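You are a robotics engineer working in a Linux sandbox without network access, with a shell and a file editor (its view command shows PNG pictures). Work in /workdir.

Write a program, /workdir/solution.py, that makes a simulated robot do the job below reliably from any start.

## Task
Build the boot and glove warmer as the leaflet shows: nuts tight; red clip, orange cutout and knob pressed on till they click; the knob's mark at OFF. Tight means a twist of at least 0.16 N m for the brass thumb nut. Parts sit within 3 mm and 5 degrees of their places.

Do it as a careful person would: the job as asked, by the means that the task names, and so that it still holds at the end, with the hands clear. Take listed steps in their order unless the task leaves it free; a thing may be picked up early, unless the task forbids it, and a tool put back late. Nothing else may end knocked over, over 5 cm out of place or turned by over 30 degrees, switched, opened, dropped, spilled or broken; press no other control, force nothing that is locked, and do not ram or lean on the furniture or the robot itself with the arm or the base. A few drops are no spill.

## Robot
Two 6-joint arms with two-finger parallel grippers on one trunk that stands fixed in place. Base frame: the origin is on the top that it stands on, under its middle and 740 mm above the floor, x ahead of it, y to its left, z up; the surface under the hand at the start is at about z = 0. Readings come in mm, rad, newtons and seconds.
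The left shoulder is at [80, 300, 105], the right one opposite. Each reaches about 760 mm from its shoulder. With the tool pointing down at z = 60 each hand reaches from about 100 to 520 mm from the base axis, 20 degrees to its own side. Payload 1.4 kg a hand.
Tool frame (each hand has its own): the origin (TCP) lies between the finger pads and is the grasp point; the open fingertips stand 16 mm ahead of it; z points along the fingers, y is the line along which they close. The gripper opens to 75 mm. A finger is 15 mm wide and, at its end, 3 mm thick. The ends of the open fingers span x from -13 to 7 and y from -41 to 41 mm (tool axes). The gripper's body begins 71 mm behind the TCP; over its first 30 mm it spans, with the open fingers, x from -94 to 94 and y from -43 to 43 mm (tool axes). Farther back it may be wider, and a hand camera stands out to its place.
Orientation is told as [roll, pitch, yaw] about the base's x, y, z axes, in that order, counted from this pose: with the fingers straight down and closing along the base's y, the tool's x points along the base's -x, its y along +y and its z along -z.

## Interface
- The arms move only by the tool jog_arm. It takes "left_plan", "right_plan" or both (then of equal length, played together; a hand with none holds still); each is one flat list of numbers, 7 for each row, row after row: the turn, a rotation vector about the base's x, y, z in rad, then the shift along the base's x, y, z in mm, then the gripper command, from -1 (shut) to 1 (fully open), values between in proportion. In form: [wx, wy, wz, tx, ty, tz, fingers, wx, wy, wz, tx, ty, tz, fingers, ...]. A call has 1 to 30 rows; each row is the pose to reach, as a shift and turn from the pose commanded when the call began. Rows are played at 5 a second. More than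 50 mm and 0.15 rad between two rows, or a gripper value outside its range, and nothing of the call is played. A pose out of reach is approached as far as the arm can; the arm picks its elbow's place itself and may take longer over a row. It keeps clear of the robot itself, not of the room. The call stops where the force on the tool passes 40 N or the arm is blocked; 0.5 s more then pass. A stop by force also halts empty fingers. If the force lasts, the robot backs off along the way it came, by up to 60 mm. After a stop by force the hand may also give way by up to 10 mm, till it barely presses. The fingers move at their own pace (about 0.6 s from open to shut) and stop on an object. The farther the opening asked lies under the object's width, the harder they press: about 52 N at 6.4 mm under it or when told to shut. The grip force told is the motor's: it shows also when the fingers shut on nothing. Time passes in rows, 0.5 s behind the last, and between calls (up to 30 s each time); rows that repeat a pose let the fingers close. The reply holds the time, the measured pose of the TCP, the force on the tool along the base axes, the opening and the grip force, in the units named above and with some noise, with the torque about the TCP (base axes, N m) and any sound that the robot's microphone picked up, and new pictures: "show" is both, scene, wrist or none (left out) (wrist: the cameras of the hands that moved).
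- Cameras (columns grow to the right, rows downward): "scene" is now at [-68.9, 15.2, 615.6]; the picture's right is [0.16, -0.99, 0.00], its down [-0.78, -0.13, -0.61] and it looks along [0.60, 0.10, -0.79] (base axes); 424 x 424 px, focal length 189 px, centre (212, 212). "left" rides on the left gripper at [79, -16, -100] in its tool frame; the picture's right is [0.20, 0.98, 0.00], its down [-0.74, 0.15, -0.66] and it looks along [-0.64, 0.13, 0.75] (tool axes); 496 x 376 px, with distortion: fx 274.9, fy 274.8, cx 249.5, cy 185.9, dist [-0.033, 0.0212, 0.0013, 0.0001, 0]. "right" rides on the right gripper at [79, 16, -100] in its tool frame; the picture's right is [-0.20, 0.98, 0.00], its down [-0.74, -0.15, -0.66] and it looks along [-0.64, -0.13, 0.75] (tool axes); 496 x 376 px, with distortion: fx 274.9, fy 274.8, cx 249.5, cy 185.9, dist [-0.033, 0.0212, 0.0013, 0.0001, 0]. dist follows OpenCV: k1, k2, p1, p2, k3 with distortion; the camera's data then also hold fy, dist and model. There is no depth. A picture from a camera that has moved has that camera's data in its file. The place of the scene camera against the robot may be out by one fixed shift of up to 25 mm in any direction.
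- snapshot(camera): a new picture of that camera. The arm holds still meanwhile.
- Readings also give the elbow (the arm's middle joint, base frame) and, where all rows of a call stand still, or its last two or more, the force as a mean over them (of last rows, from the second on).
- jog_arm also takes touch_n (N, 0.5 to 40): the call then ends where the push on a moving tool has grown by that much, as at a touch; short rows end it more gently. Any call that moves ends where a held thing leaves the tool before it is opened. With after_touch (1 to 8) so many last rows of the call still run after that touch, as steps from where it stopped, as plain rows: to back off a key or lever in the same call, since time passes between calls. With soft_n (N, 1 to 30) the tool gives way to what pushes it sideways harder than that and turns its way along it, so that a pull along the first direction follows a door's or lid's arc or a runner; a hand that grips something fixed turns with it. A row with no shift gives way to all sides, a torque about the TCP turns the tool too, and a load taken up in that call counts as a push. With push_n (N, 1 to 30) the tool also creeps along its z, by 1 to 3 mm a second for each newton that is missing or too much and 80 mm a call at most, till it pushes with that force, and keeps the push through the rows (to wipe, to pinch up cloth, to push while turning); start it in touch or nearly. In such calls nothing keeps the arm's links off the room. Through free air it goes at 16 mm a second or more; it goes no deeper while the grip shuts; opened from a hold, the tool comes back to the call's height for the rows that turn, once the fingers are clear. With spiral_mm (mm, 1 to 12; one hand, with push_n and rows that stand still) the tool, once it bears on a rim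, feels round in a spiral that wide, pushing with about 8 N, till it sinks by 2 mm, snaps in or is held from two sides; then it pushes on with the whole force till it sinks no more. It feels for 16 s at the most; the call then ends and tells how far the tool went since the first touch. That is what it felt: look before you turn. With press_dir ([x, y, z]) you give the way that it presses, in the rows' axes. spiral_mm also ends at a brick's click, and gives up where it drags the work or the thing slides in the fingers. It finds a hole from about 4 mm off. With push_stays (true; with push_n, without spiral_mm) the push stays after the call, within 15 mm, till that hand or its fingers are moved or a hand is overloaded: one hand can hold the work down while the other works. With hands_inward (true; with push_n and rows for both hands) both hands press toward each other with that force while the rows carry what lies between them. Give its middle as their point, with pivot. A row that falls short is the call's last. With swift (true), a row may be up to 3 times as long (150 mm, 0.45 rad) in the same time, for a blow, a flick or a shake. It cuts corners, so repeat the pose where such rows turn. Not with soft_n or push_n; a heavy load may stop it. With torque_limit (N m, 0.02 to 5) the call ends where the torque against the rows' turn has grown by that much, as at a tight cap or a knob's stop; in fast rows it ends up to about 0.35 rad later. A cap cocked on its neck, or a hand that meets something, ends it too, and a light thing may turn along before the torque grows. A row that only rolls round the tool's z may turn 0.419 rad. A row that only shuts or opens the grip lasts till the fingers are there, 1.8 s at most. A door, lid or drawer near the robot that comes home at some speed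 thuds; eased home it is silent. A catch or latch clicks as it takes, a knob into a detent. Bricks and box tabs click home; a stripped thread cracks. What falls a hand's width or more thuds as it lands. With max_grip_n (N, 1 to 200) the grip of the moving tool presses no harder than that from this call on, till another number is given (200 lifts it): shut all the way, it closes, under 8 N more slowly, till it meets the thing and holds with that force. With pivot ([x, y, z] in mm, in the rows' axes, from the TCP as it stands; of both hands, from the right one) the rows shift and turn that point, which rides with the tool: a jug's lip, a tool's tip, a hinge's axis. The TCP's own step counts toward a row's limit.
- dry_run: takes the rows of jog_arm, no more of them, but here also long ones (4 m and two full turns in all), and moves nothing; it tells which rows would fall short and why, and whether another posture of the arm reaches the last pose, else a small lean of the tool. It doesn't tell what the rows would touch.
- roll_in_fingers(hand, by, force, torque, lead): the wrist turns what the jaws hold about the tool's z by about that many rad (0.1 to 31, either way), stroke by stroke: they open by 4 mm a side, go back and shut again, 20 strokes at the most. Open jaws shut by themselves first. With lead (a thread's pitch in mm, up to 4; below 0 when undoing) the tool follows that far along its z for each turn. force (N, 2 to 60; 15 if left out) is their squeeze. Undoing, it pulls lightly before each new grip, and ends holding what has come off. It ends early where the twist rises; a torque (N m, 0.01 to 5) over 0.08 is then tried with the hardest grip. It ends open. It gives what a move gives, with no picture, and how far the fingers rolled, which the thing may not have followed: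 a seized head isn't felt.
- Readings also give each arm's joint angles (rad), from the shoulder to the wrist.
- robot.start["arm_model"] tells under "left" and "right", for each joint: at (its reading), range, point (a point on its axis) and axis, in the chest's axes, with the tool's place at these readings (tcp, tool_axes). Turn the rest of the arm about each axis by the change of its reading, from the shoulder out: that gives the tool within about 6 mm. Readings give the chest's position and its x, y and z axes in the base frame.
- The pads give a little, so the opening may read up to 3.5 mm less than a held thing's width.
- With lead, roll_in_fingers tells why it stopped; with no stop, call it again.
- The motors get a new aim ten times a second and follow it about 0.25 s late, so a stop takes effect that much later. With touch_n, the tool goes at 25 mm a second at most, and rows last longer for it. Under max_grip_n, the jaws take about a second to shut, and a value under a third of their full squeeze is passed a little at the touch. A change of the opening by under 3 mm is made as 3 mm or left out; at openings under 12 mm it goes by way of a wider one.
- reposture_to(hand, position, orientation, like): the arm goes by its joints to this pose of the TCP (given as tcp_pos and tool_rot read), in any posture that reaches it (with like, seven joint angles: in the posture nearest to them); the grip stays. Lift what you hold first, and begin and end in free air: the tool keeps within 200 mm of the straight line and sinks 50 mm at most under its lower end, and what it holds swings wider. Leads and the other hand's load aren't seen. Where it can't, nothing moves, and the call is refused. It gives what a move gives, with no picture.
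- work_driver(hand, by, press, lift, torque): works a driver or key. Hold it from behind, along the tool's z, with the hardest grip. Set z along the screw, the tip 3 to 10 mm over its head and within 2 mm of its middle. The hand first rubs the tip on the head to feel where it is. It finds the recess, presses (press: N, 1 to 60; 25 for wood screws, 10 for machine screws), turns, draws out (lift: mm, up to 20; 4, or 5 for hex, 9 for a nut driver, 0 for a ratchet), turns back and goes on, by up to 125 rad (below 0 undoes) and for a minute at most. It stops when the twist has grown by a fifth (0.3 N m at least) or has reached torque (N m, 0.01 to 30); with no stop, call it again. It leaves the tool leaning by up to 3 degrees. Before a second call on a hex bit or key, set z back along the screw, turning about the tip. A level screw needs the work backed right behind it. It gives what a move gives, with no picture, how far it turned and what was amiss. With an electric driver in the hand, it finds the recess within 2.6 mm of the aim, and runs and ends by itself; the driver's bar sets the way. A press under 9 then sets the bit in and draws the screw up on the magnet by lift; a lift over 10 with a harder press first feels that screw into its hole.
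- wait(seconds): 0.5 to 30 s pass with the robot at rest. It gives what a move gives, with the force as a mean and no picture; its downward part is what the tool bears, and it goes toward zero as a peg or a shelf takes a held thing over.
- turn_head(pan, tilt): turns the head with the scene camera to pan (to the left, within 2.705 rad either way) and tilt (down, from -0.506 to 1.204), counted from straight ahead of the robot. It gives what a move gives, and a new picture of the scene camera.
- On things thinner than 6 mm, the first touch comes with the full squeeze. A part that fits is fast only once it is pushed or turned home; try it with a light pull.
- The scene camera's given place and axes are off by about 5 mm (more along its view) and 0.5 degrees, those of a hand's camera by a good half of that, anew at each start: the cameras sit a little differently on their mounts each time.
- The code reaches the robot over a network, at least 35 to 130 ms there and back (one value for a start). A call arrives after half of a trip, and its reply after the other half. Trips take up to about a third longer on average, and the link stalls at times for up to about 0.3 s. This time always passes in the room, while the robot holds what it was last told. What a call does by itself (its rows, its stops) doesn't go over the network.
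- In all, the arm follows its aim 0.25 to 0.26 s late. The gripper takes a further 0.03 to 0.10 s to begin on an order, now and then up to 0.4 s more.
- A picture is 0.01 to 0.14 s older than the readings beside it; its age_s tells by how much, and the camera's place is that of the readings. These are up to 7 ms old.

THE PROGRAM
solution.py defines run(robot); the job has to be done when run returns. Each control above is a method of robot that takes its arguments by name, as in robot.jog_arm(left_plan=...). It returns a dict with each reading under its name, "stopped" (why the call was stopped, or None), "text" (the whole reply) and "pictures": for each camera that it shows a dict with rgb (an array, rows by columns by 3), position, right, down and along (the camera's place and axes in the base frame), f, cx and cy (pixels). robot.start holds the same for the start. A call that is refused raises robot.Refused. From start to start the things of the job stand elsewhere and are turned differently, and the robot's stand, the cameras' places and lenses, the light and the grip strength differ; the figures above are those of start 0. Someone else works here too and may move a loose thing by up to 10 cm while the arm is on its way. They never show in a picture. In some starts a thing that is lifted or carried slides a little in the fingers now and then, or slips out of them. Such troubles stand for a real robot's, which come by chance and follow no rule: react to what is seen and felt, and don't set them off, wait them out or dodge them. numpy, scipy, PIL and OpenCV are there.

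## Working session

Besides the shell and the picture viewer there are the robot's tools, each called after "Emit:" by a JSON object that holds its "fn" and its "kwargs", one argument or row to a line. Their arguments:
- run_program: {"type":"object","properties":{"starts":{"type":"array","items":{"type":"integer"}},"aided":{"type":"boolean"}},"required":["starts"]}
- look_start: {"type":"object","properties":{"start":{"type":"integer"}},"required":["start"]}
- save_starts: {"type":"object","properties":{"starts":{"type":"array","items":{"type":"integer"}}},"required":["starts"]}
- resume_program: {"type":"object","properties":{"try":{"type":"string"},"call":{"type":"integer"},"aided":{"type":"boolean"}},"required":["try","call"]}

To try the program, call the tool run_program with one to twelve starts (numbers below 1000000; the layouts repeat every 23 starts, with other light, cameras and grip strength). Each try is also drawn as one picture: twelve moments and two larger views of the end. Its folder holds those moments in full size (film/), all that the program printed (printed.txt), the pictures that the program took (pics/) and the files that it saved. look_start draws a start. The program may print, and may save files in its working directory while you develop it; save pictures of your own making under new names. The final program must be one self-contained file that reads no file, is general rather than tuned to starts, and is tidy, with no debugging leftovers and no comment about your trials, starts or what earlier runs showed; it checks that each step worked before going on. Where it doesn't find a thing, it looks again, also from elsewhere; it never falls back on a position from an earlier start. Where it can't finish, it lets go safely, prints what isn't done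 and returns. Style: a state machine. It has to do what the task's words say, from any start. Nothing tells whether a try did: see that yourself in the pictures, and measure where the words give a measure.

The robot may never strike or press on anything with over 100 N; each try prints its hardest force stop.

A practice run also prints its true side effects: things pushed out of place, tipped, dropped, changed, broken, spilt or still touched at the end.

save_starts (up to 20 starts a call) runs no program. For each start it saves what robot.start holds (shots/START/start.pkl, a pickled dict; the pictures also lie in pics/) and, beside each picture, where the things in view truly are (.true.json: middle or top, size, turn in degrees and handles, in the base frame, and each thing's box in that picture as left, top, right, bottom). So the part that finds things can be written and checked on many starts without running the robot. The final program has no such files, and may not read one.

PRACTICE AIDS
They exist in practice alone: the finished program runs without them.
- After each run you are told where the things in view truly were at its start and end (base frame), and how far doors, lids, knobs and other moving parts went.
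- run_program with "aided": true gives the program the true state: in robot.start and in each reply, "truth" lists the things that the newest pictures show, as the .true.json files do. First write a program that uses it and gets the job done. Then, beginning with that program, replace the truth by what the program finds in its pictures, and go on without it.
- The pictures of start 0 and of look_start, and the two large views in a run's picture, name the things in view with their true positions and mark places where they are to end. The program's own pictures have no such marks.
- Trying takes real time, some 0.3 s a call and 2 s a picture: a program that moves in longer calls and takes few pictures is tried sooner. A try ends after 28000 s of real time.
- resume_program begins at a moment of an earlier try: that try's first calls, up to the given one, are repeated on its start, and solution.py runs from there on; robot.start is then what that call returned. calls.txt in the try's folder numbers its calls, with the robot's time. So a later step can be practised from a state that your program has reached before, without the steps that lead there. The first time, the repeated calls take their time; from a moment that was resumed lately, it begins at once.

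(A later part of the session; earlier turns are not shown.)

```bash
cd /workdir && cat src/a_head.py && cat p1.py && cat f1.py
```

```text
"""Builds the boot and glove warmer with two arms.

Units are mm, rad, N and s. A pose is a 4 x 4 matrix; most helpers also take stacks of them.
"""
import itertools
from collections import Counter
from contextlib import suppress
from dataclasses import dataclass
from functools import cache, cached_property, lru_cache

import cv2
import numpy as np
from scipy.sparse.csgraph import dijkstra
from scipy.spatial import ConvexHull
from scipy.spatial.transform import Rotation

X, Y, Z = np.eye(3)
HERE = np.eye(4)
rad = np.radians


# ---------------------------------------------------------------- poses

def norm(v):
    return np.linalg.norm(v, axis=-1)


def unit(v):
    return v / np.maximum(norm(v), 1e-9)[..., None]


def turn(rotvec):
    """Rotation matrices of rotation vectors."""
    rotvec = np.array(rotvec, float)
    return Rotation.from_rotvec(rotvec.reshape(-1, 3)).as_matrix().reshape(rotvec.shape + (3,))


def about(axis, angle):
    return turn(np.multiply.outer(angle, axis))


def rotvec_of(rot):
    return Rotation.from_matrix(np.array(rot).reshape(-1, 3, 3)).as_rotvec().reshape(rot.shape[:-1])


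def pose(place=(0, 0, 0), rot=np.eye(3)):
    place = np.asarray(place, float)
    out = np.zeros(np.broadcast_shapes(place.shape[:-1], rot.shape[:-2]) + (4, 4))
    out[..., :3, :3], out[..., :3, 3], out[..., 3, 3] = rot, place, 1
    return out


def at(T):
    return T[..., :3, 3]


def axes(T):
    return T[..., :3, :3]


def inv(T):
    back = np.swapaxes(axes(T), -1, -2)
    return pose(-(back @ at(T)[..., None])[..., 0], back)


def carry(T, points):
    """Points (n, 3) of a frame, in the frame that holds its pose."""
    return np.asarray(points, float) @ np.swapaxes(axes(T), -1, -2) + at(T)[..., None, :]


def shifted(T, shift):
    return pose(at(T) + shift, axes(T))


def nudged(T, step):
    """The pose turned about its own origin by step[:3] and shifted by step[3:], in the outer axes."""
    return pose(at(T) + step[..., 3:], turn(step[..., :3]) @ axes(T))


def gap(A, B):
    """The step that nudges A into B."""
    return np.concatenate([rotvec_of(axes(B) @ np.swapaxes(axes(A), -1, -2)), at(B) - at(A)], -1)


def planar_moves(reach, step, yaws):
    """A grid of nudges in the level plane."""
    spread = np.arange(-reach, reach + 1, step)
    return np.array(list(itertools.product([0], [0], rad(yaws), spread, spread, [0])))


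def aligning(a, b):
    """The smallest rotation that takes direction a to direction b."""
    axis = np.cross(a, b + 1e-7 * np.roll(a, 1) + 1e-7 * X)
    return about(unit(axis), np.arctan2(norm(axis), a @ b))


def heading(v):
    return np.arctan2(v[..., 1], v[..., 0])


def wrap(angle):
    return (angle + np.pi) % (2 * np.pi) - np.pi


# ---------------------------------------------------------------- arm kinematics

HANDS = ("left", "right")
SIDE = {"left": 1, "right": -1}
DOWN = np.diag([-1.0, 1.0, -1.0])
SHOULDER = np.array([20.0, 0, 105])
UPPER_ARM = np.array([0, 0, 264.0])
FOREARM = np.array([245.0, 0, 60])
WRIST = np.array([0, 0, -74.0])
HAND = np.array([-44.0, 0, -166.3])
JOINT_MIN = np.array([-2.5, -1.45, 0.34, -1.53, -1.45, -2.04])
JOINT_MAX = np.array([2.5, 2.0, 2.95, 1.53, 1.45, 2.04])
HOME = np.array([0, 0.44, 1.33, 1.37, 0, 0])


def base_of(hand):
    return np.array([60.0, 300 * SIDE[hand], 0])


def linkage(hand, q):
    """Tool pose, a point on each joint's axis and the axes. Joints count alike on both arms."""
    q = np.asarray(q, float)
    swing = about(Z, q[..., 0])
    upper = swing @ about(Y, q[..., 1])
    fore = upper @ about(Y, q[..., 2] - np.pi / 2)
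    wrist = fore @ about(Y, q[..., 3] - np.pi / 2)
    yawed = wrist @ about(X, q[..., 4])
    rolled = yawed @ about(Z, q[..., 5])
    root = np.broadcast_to(base_of(hand), q.shape[:-1] + (3,))
    shoulder = root + swing @ SHOULDER
    elbow = shoulder + upper @ UPPER_ARM
    bend = elbow + fore @ FOREARM
    centre = bend + wrist @ WRIST
    points = np.stack([root, shoulder, elbow, bend, centre, centre], -2)
    dirs = np.stack([swing @ Z, swing @ Y, swing @ Y, swing @ Y, wrist @ X, yawed @ Z], -2)
    return pose(centre + rolled @ HAND, rolled @ DOWN), points, dirs


def forward(hand, q):
    return linkage(hand, q)[0]


def jacobian(hand, q, point=None):
    """Turn and shift of a point that rides on the tool (default: the TCP), for each joint."""
    tool, points, dirs = linkage(hand, q)
    point = at(tool) if point is None else point
    return np.swapaxes(np.concatenate([dirs, np.cross(dirs, point[..., None, :] - points)], -1), -1, -2)


def inverse(hand, T):
    """Joint angles for tool poses; the elbow's angle is 0 where a pose is out of reach."""
    rolled = axes(T) @ DOWN
    centre = at(T) - rolled @ HAND - base_of(hand)
    swing = heading(centre)
    rest = about(Z, -swing) @ rolled
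    pitch = np.arctan2(rest[..., 0, 2], rest[..., 2, 2])
    out = norm(centre[..., :2]) - WRIST[2] * np.sin(pitch) - SHOULDER[0]
    up = centre[..., 2] - WRIST[2] * np.cos(pitch) - SHOULDER[2]
    a, b = norm(UPPER_ARM), norm(FOREARM)
    cosine = (out ** 2 + up ** 2 - a * a - b * b) / (2 * a * b)
    bent = np.arccos(np.clip(cosine, -1, 1))
    shoulder = np.arctan2(out, up) - np.arctan2(b * np.sin(bent), a + b * np.cos(bent))
    elbow = bent + np.arctan2(FOREARM[2], FOREARM[0])
    return np.stack([swing, shoulder, np.where(cosine < 1, elbow, 0), wrap(pitch + np.pi - shoulder - elbow),
                     -np.arcsin(np.clip(rest[..., 1, 2], -1, 1)), np.arctan2(rest[..., 1, 0], rest[..., 1, 1])], -1)


def shifting(hand, q, shift):
    """The change of the joint angles that shifts the tool a little without turning it, kept within 0.15 rad."""
    rates = jacobian(hand, q) * np.repeat([1000, 1], 3)[:, None]
    across = np.swapaxes(rates, -1, -2)
    change = (np.linalg.solve(across @ rates + 100 * np.eye(6), across[..., 3:]) @ shift[..., None])[..., 0]
    return change / np.maximum(np.abs(change).max(-1, keepdims=True) / 0.15, 1)


def weight_torque(hand, q):
    """The torque (N m) that the arm's own weight puts on each joint."""
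    tool, points, dirs = linkage(hand, q)
    middles = (points[..., 1:4, :] + points[..., 2:5, :]) / 2
    masses = np.concatenate([middles, carry(tool, [[-44, 0, -131], [-25, 0, -85]])], -2)
    weights = np.array([1.47, 0.98, 0.47, 0.4, 0.75]) * 9.81e-3 * (np.arange(1, 6) >= np.arange(6)[:, None])
    levers = np.einsum("jm,...mk->...jk", weights, masses) - weights.sum(1)[:, None] * points
    return (np.cross(levers, -Z) * dirs).sum(-1)
import os;os.environ['OPENBLAS_NUM_THREADS']='1'
from data import *
from fake import Fake
import time,sys
K={k.name:k for k in KIT}
def bench_of(s):
    V,cal,t,o=load(s)
    rig=Rig(Fake(0));rig.cal=cal;rig.bench=b=Bench(cal,rig.arms);b.unseen=None;b.leaflet=find_leaflet(V)
    for a in rig.arms:a.cal=cal
    b.parts=[Part(K[k],T) for k,T in pickle.load(open(f'/tmp/found{s}.pkl','rb'))]
    return b
def tilt(T): return np.degrees(np.arccos(-T[2,2]))
def go(s,verbose):
    b=bench_of(s);t0=time.time();n=0;out=[]
    for step in STEPS:
        line=[]
        for _ in range(5):
            t=time.time()
            plans=[(Planner(b,p).to_seat(step),p) for p in (b.parts if not line else [part]) if p.kind is step.kind and not p.step]
            plans=[x for x in plans if x[0]]
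            if not plans: line.append('NONE');part=[p for p in b.parts if p.kind is step.kind and not p.step][0];break
            plan,part=min(plans,key=lambda x:x[0].cost);n+=1
            line.append(f'{plan.arm.hand[0]} c{plan.cost:.1f} w{plan.width:.0f} t{tilt(plan.source.T@plan.grasp):.0f}>{tilt(plan.target.T@plan.grasp):.0f}'+(f' @{at(plan.target.T)[:2].round()}{"" if abs(plan.target.T[2,2])>.9 else "L"}' if not plan.target.step else '')+(f' {time.time()-t:.1f}s' if verbose else ''))
            part.T=plan.target.T
            if plan.target.step: break
        part.T=step.seat;part.step=step
        if verbose: print(step.kind.name,' | '.join(line),flush=True)
        elif 'NONE' in line or len(line)>2 or float(line[0].split()[1][1:])>11: out.append(step.kind.name+': '+' | '.join(line))
    print(s,n,'transfers',f'{time.time()-t0:.0f}s',*['\n    '+o for o in out],flush=True)
if __name__=='__main__':
    for s in sys.argv[1:]: go(int(s),len(sys.argv)<=3)
import sys;sys.path.insert(0,'/workdir')
from p1 import *
import harness as H
f=Fake(0);job,state=H.session(f);sys.stdout=sys.__stdout__
job.begin();b=bench_of(int(sys.argv[1]));job.rig.cal.values=b.cal.values;job.bench.parts=b.parts;job.bench.unseen=None
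core.FRICTION=core.FRICTION*0;g=Rig.grip
def grip(s,arm,o,f=200):
    g(s,arm,o,f)
    if o==0: s.robot._r.w[arm.hand]=arm.opening=job.plan.width-1
Rig.grip=grip
j=Fake.jog_arm
def jog(s,**k):
    w=dict(s.w);r=j(s,**k)
    for h in HANDS:
        if s.w[h]==0: s.w[h]=w[h]
    r=s.reply()
    if 'torque_limit' in k and np.random.rand()<.3: r['stopped']='torque'
    return r
Fake.jog_arm=jog
Eyes.locate=lambda *a:None;Rig.clicked=True
sg=Eyes.seating
Eyes.seating=lambda *a:(sg(*a)[0]*0,.7)
Turning.bears=lambda s,t,b=Turning.bears:b(s,t) or True
job.to_do=[STEPS[int(k)] for k in sys.argv[2:]]
H.drive(job,job.choose)
```

```bash
cd /workdir && cat src/c_models.py src/f_bench.py
```

```text
# ---------------------------------------------------------------- the fixtures, in the frame of the case's middle

BOARD_TOP = 6.0
FLOOR, RIM, CONSOLE_TOP, GUIDE_TOP, STUD_TOP = 12.0, 66.0, 36.0, 28.0, 88.0
SPINDLE, SOCKET, SHAFT = (0, 62), (54, 5), (-110, 0)
STUDS = ((0, 108), (0, -108))
HEATER_SLOT, DUST_SLOT, CHARCOAL_SLOT = (5, 12.6), (-36, 6.6), (-72, 8.6)
TABLE, WITHIN_REACH = np.array([[-410, -605], [380, 605]]), np.array([[-380, -605], [300, 605]])


def case_solid():
    pieces = [Box((-130, -80), (-65, 65), (BOARD_TOP, CONSOLE_TOP), "white", fillet=1.0),
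              Box((-127, -82), (-60, 60), (CONSOLE_TOP - 0.01, CONSOLE_TOP), "black", solid=False),
              Box((-76, 76), (-126, 126), (BOARD_TOP, FLOOR), "silver", drawn=False),
              Tube(14, (FLOOR, 22), xy=SPINDLE), Tube(3, (22, 56), xy=SPINDLE),
              Tube(11.5, (FLOOR, 22), bore=8.5, xy=SOCKET), Tube(3, (CONSOLE_TOP, 46), xy=SHAFT)]
    for s in (-1, 1):
        pieces += [Box((76 * s, 80 * s), (-120, 120), (BOARD_TOP, RIM), "white", fillet=1.0),
                   Box((-70, 70), (126 * s, 130 * s), (BOARD_TOP, RIM), "white", fillet=1.0)]
        pieces += [Tube(10, (BOARD_TOP, RIM), "white", xy=(70 * s, 120 * t), drawn=False) for t in (-1, 1)]
        for y, half in (HEATER_SLOT, DUST_SLOT, CHARCOAL_SLOT):
            pieces.append(Box((28.6 * s, 31.6 * s), (y - half - 3, y + half + 3), (FLOOR, GUIDE_TOP), "white"))
            pieces += [Box((12.4 * s, 28.6 * s), (y + half * t, y + (half + 3) * t), (FLOOR, GUIDE_TOP), "white")
                       for t in (-1, 1)]
    for stud in STUDS:
        pieces += [Tube(7, (FLOOR, RIM), xy=stud), Tube(4, (RIM, STUD_TOP), xy=stud)]
    return Solid(*pieces, spacing=3.0)


CASE = case_solid()
BULK = Solid(Box((-80, 80), (-130, 130), (0, RIM)))
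BOARD = Solid(Box((-155, 155), (-425, 425), (0, BOARD_TOP), "board"), spacing=8.0)
PEGS = Solid(*[Tube(radius, (BOARD_TOP, 22), "black", xy=(120, y), fillet=1.0)
               for y, radius in ((180, 9.3), (250, 9.3), (320, 12.3), (390, 12.3))])

# The leaflet leans back on its stand; its frame lies under the middle of its lower edge.
LEANING = pose((0, 0, 6), about(Y, rad(30)))
SHEET = Solid(Box((0, 3), (-210, 210), (0, 297), "white"), spacing=10.0)
LEAFLET = Solid(Hull([(x, y, z) for y in (-213, 213) for x, z in ((-5, 0), (-3, 8), (147, 267), (190, 0))]))
LEAFLET_PLACE = pose((174, 0, 0))

# The head's post and the arms' feet, in the base frame, and the berth that the robot wants round the feet.
TRUNK = Solid(Tube(48, (0, 30)), Box((-110, 25), (-30, 30), (0, 700)),
              *[piece for side in (-1, 1) for piece in (Box((22, 96), (198 * side, 402 * side), (0, 22)),
                                                        Tube(58, (0, 140), xy=(60, 300 * side)))])
BERTH = Solid(*[piece for side in (-1, 1) for piece in (Box((-3, 121), (173 * side, 427 * side), (0, 47)),
                                                        Tube(98, (0, 135), xy=(60, 300 * side)))])


# ---------------------------------------------------------------- the hand

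# A finger in sections: tool z, front and back along tool x, thickness.
FINGER = np.array([[16.5, 6.5, -6, 2.8], [-12, 6.5, -25, 6.6], [-48, 7, -58, 23], [-64, 8.5, -94, 24]])
WIDEST = 75.0


def hand_solid(opening):
    pieces = [Hull(list(itertools.product((8.5, -94), (-62, 62), (-63, -100))))]
    for side, k in itertools.product((-1, 1), range(len(FINGER) - 1)):
        pieces.append(Hull([(x, side * (opening / 2 + y), z) for z, front, back, thick in FINGER[k:k + 2]
                            for x in (front, back) for y in (0, thick)]))
    return Solid(*pieces)


@cache
def hand_balls(hand, opening):
    """Rows of centre and radius that fill the hand, in the tool's frame."""
    balls = []
    for z in (15, 11, 7, 2, -3, -9, -15, -22, -30, -39, -49, -58):
        front, back, thick = (np.interp(-z, -FINGER[:, 0], column) for column in FINGER.T[1:])
        count = int((front - back - thick) / max(4.5, 0.7 * thick)) + 2
        balls += [(x, side * (opening + thick) / 2, z, thick / 2) for side in (-1, 1)
                  for x in np.linspace(back + thick / 2, front - thick / 2, count)]
    half = max(46, opening / 2 + 24)
    balls += [(x, y, -82, 19) for x in (-76, -54, -32, -10) for y in np.linspace(18 - half, half - 18, 4)]
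    balls += [(x, y, z, 4) for x in (-91, 6) for y in np.linspace(3 - half, half - 3, 5) for z in (-67, -97)]
    lens, side = np.array([79, -16 * SIDE[hand], -100]), SIDE[hand]
    sides = np.array([[0.2 * side, 0.98, 0], [-0.74, 0.15 * side, -0.66], [-0.64, 0.13 * side, 0.75]])
    balls += [(*(lens + np.array(corner) @ sides), 9)
              for corner in itertools.product((-15, 0, 15), (-15, 0, 15), (-5, -19))]
    balls += [(-44, 0, -122, 44), (-44, 0, -166, 50), (10, -6 * side, -118, 26), (48, -12 * side, -120, 26)]
    return np.array(balls)


def arm_balls(hand, q, opening, load=None):
    """Centres (..., n, 3) and radii of the balls that fill an arm, its hand and a load (balls in the tool's frame)."""
    tool, joints, _ = linkage(hand, q)
    riding = hand_balls(hand, round(opening))
    riding = riding if load is None else np.vstack([riding, load])
    shares = np.array([[0.4, 0.6, 0, 0], [0, 1, 0, 0], [0, 0.75, 0.25, 0], [0, 0.5, 0.5, 0], [0, 0.25, 0.75, 0],
                       [0, 0, 1, 0]])
    centres = np.concatenate([shares @ joints[..., 1:5, :], carry(tool, riding[:, :3])], -2)
    return centres, np.r_[[50, 70, 60, 55, 50, 48], riding[:, 3]]


# ---------------------------------------------------------------- the parts, each upright on its own origin

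UPRIGHT, UPSIDE_DOWN, ON_ITS_SIDE, ON_ITS_END = np.eye(3), about(X, np.pi), about(X, np.pi / 2), about(Y, np.pi / 2)
ALL_ROUND = about(Z, rad(np.arange(0, 360, 15)))
HALF_TURNS = np.array([np.eye(3), about(Z, np.pi), about(X, np.pi), about(Y, np.pi)])


class Kind:
    """A kind of part: its solid, the turns that leave it alike, the ways it can lie and be held.

    A hold is a direction of closing (a turn about the part's z), a width, heights on the part's axis and depths
    in the fingers. The grasps come as an array of tool poses: one row for each way of holding, with its alike copies.
    """

    def __init__(self, name, solid, alike, rests, holds, pitches=np.arange(-135, 136, 7.5)):
        self.name, self.solid, self.rests, self.holds, self.pitches = name, solid, rests, holds, pitches
        self.colour = solid.pieces[0].colour
        self.middle = (solid.lo + solid.hi) / 2
        self.size = solid.hi - solid.lo
        self.round = isinstance(solid.pieces[0], Tube)
        self.alike = pose(self.middle - alike @ self.middle, alike)

    @cached_property
    def grasps(self):
        """Tool poses in the part's frame, widths and costs."""
        rows = []
        for yaw, width, heights, depths in self.holds:
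            for height, depth, pitch in itertools.product(heights, depths, rad(self.pitches)):
                rot = about(Z, yaw) @ about(Y, pitch) @ DOWN
                tool = pose(height * Z - rot @ (-1.5, 0, depth), rot)
                balls = hand_balls("left", round(width + 8))
                if (self.solid.distance(carry(tool, balls[:, :3])) - balls[:, 3]).min() > 2:
                    rows.append((self.alike @ tool, width, 0.03 * depth + 0.1 * heights.index(height)))
        return tuple(np.array(column) for column in zip(*rows))

    def likest(self, T, wanted):
        """Of the poses that look like T, the nearest to the wanted one."""
        if len(self.alike) >= len(ALL_ROUND):
            copies = T @ self.alike[::len(ALL_ROUND)]
            copies = np.array([pose(at(T), aligning(axes(wanted) @ Z, axes(T) @ Z) @ axes(wanted)) for T in copies])
        else:
            copies = T @ self.alike
        return copies[norm(gap(wanted, copies)[:, :3]).argmin()]

    def middle_of(self, T):
        return carry(T, [self.middle])[..., 0, :]


def block(name, colour, thickness, height, face):
    solid = Solid(Box((-28, 28), (-thickness / 2, thickness / 2), (0, height), colour, fillet=1.0),
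                  Box((-24.5, 24.5), (-thickness / 2 - 0.02, thickness / 2 + 0.02), (3.5, height - 3.5), face,
                      drawn=False, solid=False))
    holds = [(0, thickness, [height - 12, height - 6], [6]),
             (np.pi / 2, 56, [height - 12, height / 2], [6, 11, 14, 16])]
    return Kind(name, solid, HALF_TURNS, (UPRIGHT, ON_ITS_SIDE, ON_ITS_END), holds)


def pipe(name, radius, length):
    solid = Solid(Tube(radius + 0.1, (0, length), "white", bore=radius - 3, fillet=0.8), spacing=3.0)
    holds = [(0, 2 * radius, [length - 14, length - 35, length / 2], [2, 10])]
    return Kind(name, solid, np.concatenate([ALL_ROUND, ALL_ROUND @ UPSIDE_DOWN]), (UPRIGHT, ON_ITS_SIDE), holds)


def nozzle(name, colour, radius, dome):
    solid = Solid(Tube(radius, (0, 52), colour, fillet=0.5, dome=dome), Tube(radius - 3.5, (-0.02, 0), solid=False))
    return Kind(name, solid, ALL_ROUND, (UPRIGHT, ON_ITS_SIDE), [(0, 2 * radius, [27, 18], [2, 9])])


EVERY_WAY = (UPRIGHT, ON_ITS_SIDE, UPSIDE_DOWN)
CUTOUT = Kind("orange cutout", Solid(Tube(8, (0, 30), "orange", fillet=1.5, dome=1.8),
                                     Tube(8.02, (1, 9), "silver", solid=False), spacing=1.5),
              ALL_ROUND, EVERY_WAY, [(0, 16, [22, 26, 15], [8, 11, 13])])
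FAN = Kind("fan wheel", Solid(Tube(28, (26.5, 28), "white", bore=20), Tube(28, (0, 1.5), "white"),
                              Tube(8.7, (1.5, 28), "white", bore=3.7), Tube(27, (1.5, 26.5), bore=21, drawn=False)),
           ALL_ROUND, EVERY_WAY, [(0, 56, [16, 21], [6, 11])])
HEATER = block("heater", "copper", 24, 40, "silver")
CLIP = Kind("red clip", Solid(Tube(7.85, (0, 12), "red", fillet=1.1, dome=1.5),
                              Tube(3, (-0.02, 0), "black", solid=False), spacing=1.5),
            ALL_ROUND, EVERY_WAY, [(0, 16, [7, 9], [11, 13])])
DUST_FILTER = block("dust filter", "green", 12, 46, "white")
CHARCOAL_FILTER = block("charcoal filter", "black", 16, 46, "black")
DECK_TOP = RIM + 6
LONG_SOCKETS, SHORT_SOCKETS = ((42, 52), (42, -52)), ((-42, 52), (-42, -52))
DECK = Kind("deck", Solid(Box((-80, 80), (-130, 130), (0, 6), "black"),
                          Box((-7, 7), (-22, 22), (6, 32), "black", fillet=2.5, drawn=False),
                          *[Tube(20, (6, 26), "blue", bore=16.5, xy=xy, fillet=0.5) for xy in LONG_SOCKETS],
                          *[Tube(17, (6, 26), "yellow", bore=13.5, xy=xy, fillet=0.5) for xy in SHORT_SOCKETS],
                          *[Tube(4.7, (5.99, 6), xy=xy, solid=False) for xy in STUDS], spacing=3.5),
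            HALF_TURNS[:1], (UPRIGHT,), [(yaw, 14, [21], [6]) for yaw in (np.pi / 2, -np.pi / 2)],
            np.arange(-45, 46, 7.5))
KNOB_TOP = 19.5
KNOB = Kind("knob", Solid(Tube(13.7, (0, KNOB_TOP), "white", fillet=1.2, dome=1.6),
                          Tube(3, (-0.02, 0), "black", solid=False),
                          Box((1.5, 12), (-1.3, 1.3), (KNOB_TOP, KNOB_TOP + 0.02), "red", drawn=False, solid=False),
                          spacing=2.0),
            HALF_TURNS[:1], EVERY_WAY, [(yaw, 28, [11], [10]) for yaw in rad(np.arange(0, 360, 15))],
            np.arange(-135, 136, 15))
NUT = Kind("thumb nut", Solid(Tube(14.55, (5, 16.2), "brass", bore=4.2, fillet=0.4, dome=0.9),
                              Tube(10, (0, 5), "brass", bore=4.2), spacing=2.0),
           ALL_ROUND, EVERY_WAY, [(0, 30, [10], [10, 13])])
SHORT_PIPE, LONG_PIPE = pipe("short pipe", 13, 90), pipe("long pipe", 16, 150)
YELLOW_NOZZLE, BLUE_NOZZLE = nozzle("yellow nozzle", "yellow", 17, 15.2), nozzle("blue nozzle", "blue", 20, 16.2)


@dataclass(eq=False)
class Step:
    """A part to fit."""
    kind: Kind
    seat: np.ndarray     # its pose in the case's frame
    depth: float         # how far it goes in
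    caught: float        # lower than this over its seat, it has surely found its way in
    push: float          # the hardest push that it is likely to need
    onto: Kind = None    # the kind of part that takes it, where that isn't the case

    @property
    def clicks(self):
        return self.kind in (CUTOUT, CLIP, KNOB)

    @property
    def snug(self):
        """Whether it rubs all the way in, so that drawing it out would lift the case."""
        return self.kind in (SHORT_PIPE, LONG_PIPE)

    @property
    def home(self):
        """How high over its seat a push may leave it."""
        return self.caught if self.kind is NUT else 2.5


STEPS = [Step(CUTOUT, pose((*SOCKET, FLOOR)), 10, 5.5, 36),
         Step(FAN, pose((*SPINDLE, 22)), 34, 14, 8),
         Step(HEATER, pose((0, HEATER_SLOT[0], FLOOR)), 16, 8, 8),
         Step(CLIP, pose((*SPINDLE, 50)), 6, 3, 36),
         Step(DUST_FILTER, pose((0, DUST_SLOT[0], FLOOR)), 16, 8, 8),
         Step(CHARCOAL_FILTER, pose((0, CHARCOAL_SLOT[0], FLOOR)), 16, 8, 8),
         Step(DECK, pose((0, 0, RIM)), 22, 9, 5),
         Step(KNOB, pose((*SHAFT, CONSOLE_TOP)), 10, 5, 36),
         *[Step(NUT, pose((*xy, DECK_TOP)), 18, 10.5, 3) for xy in STUDS],
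         *[Step(SHORT_PIPE, pose((*xy, DECK_TOP)), 20, 16, 32, DECK) for xy in SHORT_SOCKETS],
         *[Step(LONG_PIPE, pose((*xy, DECK_TOP)), 20, 16, 32, DECK) for xy in LONG_SOCKETS],
         *[Step(YELLOW_NOZZLE, pose((*xy, DECK_TOP + 74)), 16, 9, 16, SHORT_PIPE) for xy in SHORT_SOCKETS],
         *[Step(BLUE_NOZZLE, pose((*xy, DECK_TOP + 134)), 16, 9, 16, LONG_PIPE) for xy in LONG_SOCKETS]]
KIT = Counter(step.kind for step in STEPS)


# ---------------------------------------------------------------- the arms and the room they have

STIFFNESS = np.array([80, 80, 80, 10, 10, 10]) * 1000.0


class Arm:
    """An arm's readings, what it was last told, the postures it has refused, and its geometry in the board's frame."""

    def __init__(self, hand, reading):
        self.hand, self.cal, self.q = hand, None, None
        self.drift, self.bias = np.zeros(6), np.zeros(6)
        self.read(reading)
        self.aim, self.adrift, self.asked, self.barred = self.q, True, WIDEST, []
        self.part, self.hold, self.width, self.belief = None, None, 0.0, None
        picture = reading["pictures"][hand]
        self.mount = inv(forward(hand, self.q)) @ camera_of(picture)
        self.lens = View(picture, HERE, tool=inv(self.mount), opening=WIDEST)

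    def read(self, reading):
        tool = Rotation.from_euler("xyz", reading[f"{self.hand}_tool_rot"]).as_matrix() @ DOWN
        q = inverse(self.hand, pose(reading[f"{self.hand}_tcp_pos"], tool))
        if self.q is not None:
            self.drift = np.clip(self.drift + (q - self.q) / 0.004, -1, 1)
        self.q, self.opening = q, reading[f"{self.hand}_gripper_width"]
        self.force, self.moment = (np.array(reading[f"{self.hand}_{name}"], float) for name in ("force", "moment"))

    @property
    def tool(self):
        return self.cal.tool(self.hand, self.q, self.drift)

    @property
    def root(self):
        return carry(self.cal.footing(self.hand), [base_of(self.hand)])[0]

    @property
    def emptied(self):
        """Whether the part that the hand should hold is gone."""
        return self.part is not None and self.opening < self.width - 7

    @property
    def load(self):
        """The balls of the held part, in the tool's frame."""
        return None if self.part is None else riding(self.part.kind, self.hold)

    def tool_at(self, q):
        return self.cal.tool(self.hand, q)

    def joints(self, tool):
        """The readings at which the tool truly has these poses."""
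        q = true = inverse(self.hand, inv(self.cal.footing(self.hand)) @ tool)
        for _ in range(3):
            q = true - self.cal.bend(self.hand, q)
        return q

    def balls(self, q, opening, load=None):
        centres, radii = arm_balls(self.hand, q + self.cal.bend(self.hand, q), opening, load)
        return carry(self.cal.footing(self.hand), centres), radii

    def room(self, q, things, cap, opening=None):
        """How far the arm, with what it holds, keeps from things at these joint angles, up to cap."""
        return clearance(*self.balls(q, opening or self.opening, self.load), things, cap)

    def giving(self, q, force, point):
        """What to add to the joints' aim so that a point on the tool pushes with this force."""
        back = inv(self.cal.footing(self.hand))
        rates = jacobian(self.hand, q + self.cal.bend(self.hand, q), carry(back, [point])[0])
        return (axes(back) @ force) @ rates[..., 3:, :] / STIFFNESS


def riding(kind, hold):
    """A part's balls in the frame in which it has the pose hold."""
    return np.c_[carry(hold, kind.solid.balls[:, :3]), kind.solid.balls[:, 3]]


def leeway(q):
    """How far joint angles are from the nearest end of a joint's range."""
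    return np.minimum(q - JOINT_MIN, JOINT_MAX - q).min(-1)


def clearance(centres, radii, things, cap=30.0):
    """For each set of balls, its least distance from the table and the (solid, pose) pairs, up to cap."""
    least = np.minimum((centres[..., 2] - radii).min(-1), cap)
    lo, hi = (centres - radii[:, None]).min(1) - cap, (centres + radii[:, None]).max(1) + cap
    for solid, T in things:
        corners = carry(T, solid.corners)
        near = np.flatnonzero((lo < corners.max(0)).all(1) & (hi > corners.min(0)).all(1) & (least > 0))
        if len(near):
            local = carry(inv(T), centres[near])
            reach = radii + least[near, None]
            sets, balls = np.nonzero(np.maximum(solid.lo - local, local - solid.hi).max(-1) < reach)
            if len(sets):
                np.minimum.at(least, near[sets], solid.distance(local[sets, balls]) - radii[balls])
    return least


@dataclass(eq=False)
class Part:
    """A part that has been found: its pose, and its step once it is fitted."""
    kind: Kind
    T: np.ndarray
    step: Step = None

    @property
    def middle(self):
        return self.kind.middle_of(self.T)


ROOM = Solid(Box((TABLE[1, 0] + 10, 900), (-1200, 1200), (0, 900)), Box((-900, 900), (720, 1200), (0, 900)),
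             Box((-900, 900), (-760, -1200), (0, 900)))


class Bench:
    """What stands on the table, as far as it is known.

    Unseen lists the boxes in which anything may stand; jostled tells that the case may have been pushed unnoticed.
    """

    def __init__(self, cal, arms):
        self.cal, self.arms = cal, arms
        self.case, self.leaflet, self.parts = HERE, LEAFLET_PLACE, []
        self.unseen, self.jostled = [(Solid(Box(*TABLE.T, (0, 160))), HERE)], False

    @property
    def fitted(self):
        return [part for part in self.parts if part.step]

    @property
    def loose(self):
        return [part for part in self.parts if not part.step and part not in [arm.part for arm in self.arms]]

    @property
    def missing(self):
        return KIT - Counter(part.kind for part in self.parts)

    def seat(self, step):
        return self.case @ step.seat

    def carrier(self, step):
        """The fitted part that takes a step's part; None where the case itself does."""
        return min((part for part in self.fitted if part.kind is step.onto),
                   key=lambda part: norm(at(part.step.seat) - at(step.seat)), default=None)

    def move_case(self, T):
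        """Notes that the case, and all that is fitted to it, has slid on the board."""
        T = pose(at(T) * [1, 1, 0], about(Z, heading(axes(T) @ X)))
        for part in self.fitted:
            part.T = T @ inv(self.case) @ part.T
        self.case = T

    def ground(self):
        return Ground([(BOARD, HERE), (CASE, self.case)] + [(part.kind.solid, part.T) for part in self.fitted])

    def standing(self, without=()):
        """The fixtures and the parts that no hand holds, as (solid, pose) pairs."""
        return [(CASE, self.case), (BOARD, HERE), (PEGS, HERE), (LEAFLET, self.leaflet)] + [
            (part.kind.solid, part.T) for part in self.fitted + self.loose if part not in without]

    def obstacles(self, arm=None, without=()):
        """All that is known to be in a hand's way; for a given arm also the other arm."""
        things = self.standing(without) + [(TRUNK, self.cal.base()), (ROOM, HERE)]
        for other in self.arms if arm else ():
            if other is not arm:
                things.append((Solid(Balls(*other.balls(other.q, other.opening, other.load))), HERE))
        return things


# ---------------------------------------------------------------- routes through free air

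JOINT_REACH = np.array([350, 380, 380, 230, 180, 110])


class Router:
    """Finds short ways in joint space that keep an arm, and what it holds, clear of things."""
    MARGIN = 16.0

    def __init__(self, arm, things, rng):
        self.arm, self.things, self.rng = arm, things, rng

    def room(self, q):
        """The room at each set of joint angles: from the things, and from the robot's berth."""
        balls, berth = self.arm.balls(q, self.arm.opening, self.arm.load), [(BERTH, self.arm.cal.base())]
        return np.stack([clearance(*balls, things, self.MARGIN + 2) for things in (self.things, berth)], -1)

    def route(self, start, goal):
        """The waypoints after start, or None. Near a tight start or goal the margin is eased."""
        ends = np.array([start, goal])
        tight = np.minimum(self.room(ends) - 0.5, self.MARGIN)

        def free(q):
            away = norm((q[:, None] - ends) * JOINT_REACH)[..., None]
            return (self.room(q) >= np.minimum((tight + 0.15 * np.maximum(away - 15, 0)).min(1), self.MARGIN)).all(1)

        def linked(a, b):
            count = int(norm((b - a) * JOINT_REACH) / 12) + 2
            q = np.linspace(a, b, count)
            return free(q[count // 4::max(1, count // 4)]).all() and free(q).all()

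        if linked(start, goal):
            return [goal]
        for count, spread in ((70, 0.6), (160, 1.0), (300, 1.6)):
            shares = np.clip(self.rng.uniform(-0.4, 1.4, (4 * count, 1)), 0, 1)
            noise = self.rng.normal(0, [0.2, 0.4, 0.4, 0.4, 0.2, 0.3], (4 * count, 6)) - [0, 0.2, 0.1, 0.1, 0, 0]
            nodes = start + shares * (goal - start) + noise * spread * self.rng.uniform(0.15, 1, shares.shape)
            nodes = nodes[leeway(nodes) > 0.02]
            nodes = np.vstack([ends, nodes[free(nodes)][:count]])
            lengths = norm((nodes[:, None] - nodes) * JOINT_REACH) + 30
            known = set()
            for _ in range(4 * count):
                before = dijkstra(lengths, indices=1, return_predecessors=True)[1]
                if before[0] < 0:
                    break
                path = [0]
                while path[-1] != 1:
                    path.append(before[path[-1]])
                for a, b in zip(path, path[1:]):
                    if (a, b) not in known and not linked(nodes[a], nodes[b]):
                        lengths[a, b] = lengths[b, a] = 0
                        break
                    known.add((a, b))
                else:
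                    return list(nodes[path[1:]])
        return None
```

```bash
cd /workdir && cat src/g_plan.py src/h_rig.py
```

```text
# ---------------------------------------------------------------- choosing grasps and where to change them

BACK = 40.0
LIFT = 30.0
BARE = Ground([(BOARD, HERE)])


def backed(tool, distance):
    return tool @ pose((0, 0, -distance))


@dataclass(eq=False)
class Spot:
    """A pose for a part: where it lies, where it may be set down to be taken anew, or its seat."""
    T: np.ndarray
    step: Step = None
    toll: float = 0.0

    @property
    def lift(self):
        return self.step.depth + 20 if self.step else LIFT

    @property
    def back(self):
        return 0.75 * BACK if self.step else BACK

    def opening(self, width, spare):
        return min(WIDEST, width + (7 if self.step else spare))


@dataclass
class Plan:
    """The next transfer of a part: the tool's pose on the part, and the part's poses at its start and end."""
    cost: float
    part: Part
    arm: Arm
    grasp: np.ndarray
    width: float
    spare: float
    source: Spot
    target: Spot

    @property
    def half_done(self):
        """Whether the part is in the seat that it is meant for already."""
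        miss = gap(self.part.kind.likest(self.target.T, self.part.T), self.part.T)
        step = self.target.step
        return step is not None and norm(miss[:3]) < rad(7) and norm(miss[3:5]) < 4 and miss[5] < step.depth - 2


class Planner:
    """Finds the cheapest chain of transfers that takes a part to its seat."""
    TRANSFER = 2.5

    def __init__(self, bench, part, setbacks=0, least=0.8, spare=13, without=()):
        """Least is the room that the hand needs, and spare how much wider than the part it opens.

        After setbacks chance has a say, so that other grasps come up.
        """
        self.bench, self.part, self.kind, self.least, self.spare = bench, part, part.kind, least, spare
        self.grasps, self.widths, self.prices = self.kind.grasps
        self.prices = self.prices + np.random.default_rng(setbacks).random(len(self.prices)) * min(setbacks // 2, 3)
        self.things = bench.obstacles(without=[part, *without])
        self.holder = next((arm for arm in bench.arms if arm.part is part), None)
        if self.holder:
            self.grasps = np.concatenate([[self.kind.alike @ inv(self.holder.hold)], self.grasps])
            self.widths, self.prices = np.r_[self.holder.width, self.widths], np.r_[1.0, self.prices]
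        self.spots, self.costs, self.checked, held = [], [], [], None
        if self.holder:
            held = np.full((2, *self.grasps.shape[:2]), np.inf, np.float32)
            held[bench.arms.index(self.holder), 0, 0] = 0
        self.add(Spot(part.T), held)

    def add(self, spot, costs=None):
        self.spots.append(spot)
        self.costs.append(np.array([self.reach(arm, spot) for arm in self.bench.arms]) if costs is None else costs)
        self.checked.append(np.full(self.costs[-1].shape, costs is not None))

    def reach(self, arm, spot):
        """What each grasp costs at a spot as far as the joints go."""
        tools = spot.T @ self.grasps
        costs = np.full(tools.shape[:2], np.inf, np.float32)
        usable = (tools[..., 2, 2] < 0.1) & (tools[..., 2, 3] + 79 * tools[..., 2, 0] - 100 * tools[..., 2, 2] > 25)
        usable[usable] = leeway(inverse(arm.hand, inv(arm.cal.footing(arm.hand)) @ tools[usable])) > 0
        if usable.any():
            tools = tools[usable]
            q = arm.joints(np.array([tools, backed(tools, spot.back), shifted(tools, spot.lift * Z)]))
            room, slant = leeway(q).min(0), 1 + tools[:, 2, 2]
            cost = 1.5 * slant + 0.4 * np.abs(tools[:, 2, 1]) + 0.05 * np.abs(q[0, :, 4:]).sum(1)
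            cost += (norm(at(tools)[:, :2] - arm.root[:2]) / 550) ** 4 + 1.5 * np.exp(-room / 0.04)
            for barred in arm.barred:
                cost += 6 * np.exp(-(norm((q - barred) * JOINT_REACH).min(0) / 100) ** 2)
            if spot.step:
                giving = arm.giving(q[0], -spot.step.push * Z, at(spot.T))
                room = np.minimum(room, leeway(q[0] + giving) + 0.03)
                cost += 1.5 * slant + 4 * norm(giving[:, 3:])
            costs[usable] = np.where(room > 0.035, cost, np.inf)
        return costs

    def check(self, k, side, partner):
        """Adds the costs of tight room and poor sight to the most promising grasps of one arm at a spot."""
        spot, arm, costs = self.spots[k], self.bench.arms[side], self.costs[k][side]
        rank = np.where(self.checked[k][side], np.inf, costs + partner[:, None])
        best = np.argsort(rank, None)[:min(120, np.isfinite(rank).sum())]
        families, copies = np.unravel_index(best, rank.shape)
        for width in np.unique(self.widths[families]):
            which = families[self.widths[families] == width], copies[self.widths[families] == width]
            tools = spot.T @ self.grasps[which]
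            room, berth = np.full(len(tools), 12.0), np.zeros(len(tools))
            wide = spot.opening(width, self.spare)
            for opening, back, lift, spare in ((wide, 0, 0, 0), (width, 0, 0, 0), (wide, 0.3, 0, 0), (wide, 0.6, 0, 0),
                                               (wide, 1, 0, 2), (width, 0, 0.5, 0), (width, 0, 1, 2)):
                alive = room > self.least
                if alive.any():
                    q = arm.joints(shifted(backed(tools[alive], back * spot.back), lift * spot.lift * Z))
                    balls = arm.balls(q, opening)
                    room[alive] = np.minimum(room[alive], clearance(*balls, self.things, 12) - spare)
                    berth[alive] = np.minimum(berth[alive], clearance(*balls, [(BERTH, arm.cal.base())], 1))
            extra = 1.5 * np.exp(-room / 3) - berth / 3 + (6 if spot.step else 2) * self.hidden(arm, spot, tools)
            costs[which] += np.where((room > self.least) & ((berth == 0) | (k == 0)), extra, np.inf)
            self.checked[k][side][which] = True

    def hidden(self, arm, spot, tools):
        """For each grasp, whether something hides the part from the camera, as it is sought or over its seat."""
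        raised, back = (spot.step.depth * Z, 0) if spot.step else (0, BACK)
        eyes, middle = at(backed(tools, back) @ arm.cal.mount(arm.hand)) + raised, self.kind.middle_of(spot.T) + raised
        sight = middle + np.linspace(0.1, 0.9, 24)[:, None] * (eyes - middle)[:, None]
        return clearance(sight, np.zeros(24), self.things, 1) < 0

    def search(self, goals):
        """The first transfer of the cheapest chain from the first spot to one of the goals, or None."""
        def links(k):
            return (best + best[k] + self.prices).min((1, 2)) + self.TRANSFER + (tolls + tolls[k]) / 2

        best, tolls = np.array([costs.min(2) for costs in self.costs]), np.array([spot.toll for spot in self.spots])
        lengths = np.array([links(k) for k in range(len(best))])
        while True:
            total, after, _ = dijkstra(np.where(np.isfinite(lengths), lengths, 0), indices=goals, min_only=True,
                                       return_predecessors=True)
            if after[0] < 0:
                return None
            legs, k = [], 0
            while k not in goals:
                both = best[k] + best[after[k]] + self.prices
                legs.append((k, after[k], *np.unravel_index(both.argmin(), both.shape)))
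                k = after[k]
            open_ends = [(k, other, side) for a, b, side, family in legs for k, other in ((a, b), (b, a))
                         if not self.checked[k][side, family, self.costs[k][side, family].argmin()]]
            if not open_ends:
                break
            for k, other, side in open_ends:
                self.check(k, side, best[other, side] + self.prices)
                best[k] = self.costs[k].min(2)
                lengths[k] = lengths[:, k] = links(k)
        a, b, side, family = legs[0]
        ends = [Spot(self.spots[k].T @ self.kind.alike[self.costs[k][side, family].argmin()], self.spots[k].step)
                for k in (a, b)]
        return Plan(total[0], self.part, self.bench.arms[side], self.grasps[family, 0], self.widths[family], self.spare,
                    *ends)

    def free_places(self, count, away):
        """Flat, free places at least this far from the part: some that suit each arm and some that suit both."""
        radius = norm(self.kind.size[:2]) / 2 if self.kind.rests == (UPRIGHT,) else self.kind.size.max() / 2
        grid = np.array(list(itertools.product(range(-280, 281, 15), range(-525, 526, 15), [0.0])))
        ground = BARE.under(grid[:, None] + (radius + 8) * np.array([X, Y, -X, -Y, X + Y, -X - Y]))
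        flat = (np.ptp(ground, axis=1) == 0) & on_table(grid + 100 * (X + Y)) & on_table(grid - 100 * (X + Y))
        grid = grid[flat & (norm((grid - self.part.middle)[:, :2]) >= away)]
        grid[:, 2] = BARE.under(grid)
        others = [(solid, T) for solid, T in self.things if solid is not BOARD]
        room = np.min([solid.distance(carry(inv(T), grid + 12 * Z)) for solid, T in others], 0) - radius
        strain = np.array([np.abs(norm(grid[:, :2] - arm.root[:2]) - 270) / 150 for arm in self.bench.arms]) ** 2
        places = []
        for worth in (*strain, strain.max(0)):
            worth = np.where(room > 14, worth + 2 * np.exp(-room / 30) + norm(grid - self.part.middle) / 800, np.inf)
            for _ in range(count):
                if np.isfinite(worth.min(initial=np.inf)):
                    places.append(grid[worth.argmin()])
                    worth[norm(grid - places[-1]) < 60] = np.inf
        return places

    def add_stages(self, rests, count, away=0):
        for place, rest in itertools.product(self.free_places(count, away), rests):
            upright = abs(rest[2, 2]) > 0.9
            alike = len(self.kind.alike)
            yaws = [0] if upright and alike >= 24 else range(0, 180 if alike in (4, 48) else 360, 30)
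            toll = (0 if upright else 1.5 if self.kind.round else 0.3) + norm(place - self.part.middle) / 1500
            for yaw in yaws:
                self.add(Spot(BARE.laid(self.kind, about(Z, rad(yaw)) @ rest, place), toll=toll))

    def to_seat(self, step):
        """The next transfer on the way to a step's seat, or None."""
        self.add(Spot(self.bench.seat(step), step))
        plan = self.search([1])
        for rests, count, enough in (((UPRIGHT,), 2, 6), (self.kind.rests, 2, 16), (self.kind.rests[:2], 5, np.inf)):
            if plan is None or plan.cost > enough:
                self.add_stages(rests, count)
                plan = self.search([1])
        return plan

    def aside(self, away):
        """A transfer to a free place at least this far off, or None."""
        self.add_stages(self.kind.rests[:2], 3, away)
        return self.search(range(1, len(self.spots))) if len(self.spots) > 1 else None


# ---------------------------------------------------------------- driving the robot

class Setback(Exception):
    """Something didn't go as planned; the state machine looks again and decides anew."""


class Stop(Setback):
    """The robot ended a move early."""


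SHAKE = np.array([0.7, 1, -1, 1, 1, 1])
FRICTION = np.array([5, 10, 10, 10, 9, 9]) * 1e-3


def shaking(amplitudes):
    """Offsets of the joints' aim that change sign from row to row and so break the joints' friction."""
    return np.outer(amplitudes * (-1) ** np.arange(len(amplitudes)), SHAKE)


class Rig:
    """The robot's calls, in joint angles and in the board's frame."""

    def __init__(self, robot):
        self.robot, self.rng = robot, np.random.default_rng(0)
        self.arms = [Arm(hand, robot.start) for hand in HANDS]
        self.cal = self.bench = None
        self.heard = ""

    def anchor(self, board):
        """Sets up the board's frame from its rough pose in the base frame."""
        self.cal = Calibration({arm.hand: arm.mount for arm in self.arms}, board)
        self.bench = Bench(self.cal, self.arms)
        for arm in self.arms:
            arm.cal = self.cal

    @property
    def clicked(self):
        return "snap" in self.heard or "click" in self.heard

    def take(self, reply):
        for arm in self.arms:
            arm.read(reply)
        self.heard += reply["text"]
        return reply

    def jog(self, arm, rows, **options):
        """Plays rows of joint angles, with more rows put in where two lie too far apart."""
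        rows = list(np.clip(rows, JOINT_MIN - 0.03, JOINT_MAX + 0.03))
        longest = np.array([0.148, 49.0]) * (3 if options.get("swift") else 1)
        while rows:
            steps = gap(forward(arm.hand, arm.aim), forward(arm.hand, np.array(rows[:30])))
            count = np.argmax(np.r_[norm(steps[:, :3]) > 2.6, True][1:]) + 1
            strides = norm(np.diff(steps[:count], axis=0, prepend=np.zeros((1, 6))).reshape(-1, 2, 3))
            if (strides > longest).any():
                k = (strides > longest).any(1).argmax()
                rows.insert(k, (rows[k] + (rows[k - 1] if k else arm.aim)) / 2)
                continue
            plan = np.c_[steps[:count], np.full(count, 2 * arm.asked / WIDEST - 1)]
            reply = self.take(self.robot.jog_arm(**{f"{arm.hand}_plan": plan.ravel().tolist()}, **options))
            trace(arm, np.array(rows[:count]), options)  #DEV
            arm.aim, rows = rows[count - 1], rows[count:]
            if reply["stopped"] or "out of reach" in reply["text"]:
                dbg('STOP', remarks(reply), arm.aim, arm.q)  #DEV
                if not reply["stopped"]:
                    arm.barred.append(arm.q)
                arm.aim, arm.adrift = arm.q, True
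                raise Stop(f"the {arm.hand} arm was stopped: {reply['stopped'] or 'out of reach'}")

    def shove(self, arm, rows):
        """Plays rows that bear on something, where a stop by force is no mishap."""
        try:
            self.jog(arm, rows)
        except Stop:
            self.resync(arm)

    def resync(self, arm):
        """Makes the commanded pose known again, which a stop or a call of the robot's own leaves in doubt."""
        tool = forward(arm.hand, arm.aim)
        turned = Rotation.from_matrix(axes(tool) @ DOWN).as_euler("xyz")
        with suppress(self.robot.Refused):
            self.take(self.robot.reposture_to(hand=arm.hand, position=at(tool).tolist(), orientation=turned.tolist()))
            arm.adrift = False

    @staticmethod
    def paced(arm, path, pace):
        """Rows along a finely sampled path that start and end gently, about pace mm apart at the fastest."""
        steps = gap(forward(arm.hand, path[:-1]), forward(arm.hand, path[1:]))
        way = np.r_[0, np.cumsum(np.maximum(norm(steps[:, 3:]) / pace, norm(steps[:, :3]) / min(0.13, pace / 250)))]
        count = int(np.ceil(way[-1] + min(1.0, way[-1])))
        speeds = np.minimum(1, 0.5 + np.minimum(np.arange(count), np.arange(count)[::-1]))
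        marks = way[-1] * np.cumsum(speeds) / max(speeds.sum(), 1e-9)
        return np.array([np.interp(marks, way, column) for column in path.T]).T if count else path[-1:]

    def travel(self, arm, goal, pace=42.0):
        """Goes through free air to these joint angles."""
        if arm.adrift:
            self.resync(arm)
        things = self.bench.obstacles(arm)
        if arm.room(np.array([arm.aim, goal]), self.bench.unseen, 1).min() > 0:
            things += self.bench.unseen
        route = Router(arm, things, self.rng).route(arm.aim, goal)
        if route is None:
            raise Setback(f"no free way for the {arm.hand} arm")
        legs = zip([arm.aim] + route, route)
        self.jog(arm, np.vstack([self.paced(arm, np.linspace(a, b, 30), pace) for a, b in legs] + [goal]))

    def rise(self, arm):
        """Lifts a hand from its start, high above all that may stand on the table."""
        start = forward(arm.hand, arm.aim)
        outward = unit((at(start) - base_of(arm.hand)) * [1, 1, 0])
        first = np.r_[np.cross(outward, Z) * rad(20), 85 * Z - 10 * outward]
        second = np.r_[np.cross(outward, Z) * rad(30), (235 - at(start)[2]) * Z - 70 * outward]
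        path = nudged(start, np.vstack([np.linspace(0 * first, first, 12), np.linspace(first, second, 12)]))
        self.resync(arm)
        self.jog(arm, self.paced(arm, inverse(arm.hand, path), 30))

    def park(self, arm):
        rest = np.array([0.6 * SIDE[arm.hand], -0.6, 1.6, 1.4, 0, 0])
        if np.abs(arm.aim - rest).max() > 0.05:
            self.travel(arm, rest)

    def make_room(self, arm):
        """Parks the other arm."""
        self.park(self.arms[1 - self.arms.index(arm)])

    def grip(self, arm, opening, force=200):
        if abs(opening - arm.asked) > 1:
            arm.asked = opening
            self.jog(arm, arm.aim[None], max_grip_n=force)

    def glide(self, arm, *tools, pace=14.0):
        """Goes straight from one pose of the tool to the next, as far as the joints allow."""
        tools = [arm.tool_at(arm.q), *tools]
        path = arm.joints(np.concatenate([nudged(a, np.linspace(0, 1, 20)[:, None] * gap(a, b))
                                          for a, b in zip(tools, tools[1:])]))
        reached = np.r_[leeway(path) > min(0, leeway(path[0]) - 0.005), False].argmin()
        self.follow(arm, self.paced(arm, path[:max(2, reached)], pace))

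    def trim(self, arm, tool):
        """Makes up for what the joints have fallen short of a pose of the tool."""
        for _ in range(2):
            if norm(at(tool) - at(arm.tool)) > 1.2:
                miss, lag = arm.joints(tool) - arm.joints(arm.tool), arm.aim - arm.q
                turning = (miss * arm.drift < 0) & (np.abs(miss) > 0.002)
                lag = np.where(turning, arm.bias + 0.8 * FRICTION * np.sign(miss), lag)
                self.jog(arm, [arm.q + np.clip(miss + lag, -0.03, 0.03)] * 2)
            dbg('  trim', deg(gap(arm.tool, tool)))  #DEV

    def follow(self, arm, rows, extra=0.0, **options):
        """Plays rows, aiming ahead by what friction holds each joint back."""
        if arm.adrift:
            self.resync(arm)
        rows = np.vstack([rows, rows[-1]])
        before = np.vstack([[arm.q] * 3, rows])[:len(rows)]
        self.jog(arm, rows + FRICTION * np.tanh((rows - before) / 0.004) + arm.bias + extra, **options)

    def settle(self, arm, tool):
        """Shakes the arm to rest at a nearby pose of the tool."""
        goal = arm.joints(tool)
        self.jog(arm, goal + arm.bias + shaking(np.r_[np.linspace(0.03, 0.005, 12), 0]))
        arm.drift = np.zeros(6)
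        arm.bias = np.clip(arm.bias + 0.3 * (goal - arm.q), -0.02, 0.02)

    def look(self, arm, learn=True):
        """Takes a picture with a hand's camera and learns from the fixtures in it. Gives the view, truly placed."""
        picture = self.robot.snapshot(camera=arm.hand)["pictures"][arm.hand]
        tool = arm.tool
        view = View(picture, tool @ self.cal.mount(arm.hand), arm.hand, arm.q, arm.drift, tool, arm.opening)
        others = [(part.kind.solid, tool @ arm.hold if part is arm.part else part.T) for part in self.bench.parts]
        view.sighting = fit = self.cal.sight(view, [(CASE, self.bench.case), (BOARD, HERE)], others)
        if fit.support > 0.5 and fit.count > (200 if self.cal.slack(view) > 4 else 40) and not self.bench.jostled:
            if learn:
                self.cal.learn(view, fit)
            view.camera = fit.T if fit.count > 200 else self.cal.camera(arm.hand, arm.q, arm.drift)
        keep(view, self)  #DEV
        return view


# ---------------------------------------------------------------- choosing where to look from

def viewpoints(arm, rng, count):
    """Random joint angles at which the hand is well over the table and its camera looks down."""
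    q = rng.uniform([-1.7, -0.9, 0.6, -0.6, -0.7, -1.95], [1.7, 1.0, 2.4, 1.48, 0.7, 1.95], (4 * count, 6))
    tool = forward(arm.hand, q)
    q = q[(tool[:, 2, 3] > 90) & (tool[:, 2, 3] < 380) & (tool[:, 2, 2] < -0.45)][:count]
    ahead = at(forward(arm.hand, q)) - base_of(arm.hand)
    return q[(ahead[:, 0] > 20) & (norm(ahead[:, :2]) > 130)]


def sight_quality(arm, q, points, blockers=()):
    """How well each point shows from each set of joint angles, from 0 to 1."""
    cameras = arm.cal.camera(arm.hand, q)
    local = carry(inv(cameras), points)
    pixels = arm.lens.project(local)
    spots = np.clip(pixels, 0, arm.lens.size - 1).astype(int) // 2
    seen = arm.lens.framed(pixels, 12) & arm.lens.open_to_view[spots[..., 1], spots[..., 0]]
    sight = at(cameras)[:, None] - points + 1e-7
    for solid, T in blockers:
        rays, starts = sight[seen] @ axes(T), np.broadcast_to(carry(inv(T), points), sight.shape)[seen]
        seen[seen] = ~np.any([piece.entry(starts, rays, 1.0) < 1 for piece in solid.bulk], 0)
    distance = norm(sight)
    return seen * np.clip((750 - distance) / 400, 0, 1) * np.clip(sight[..., 2] / distance / 0.35 - 1, 0, 1)
```

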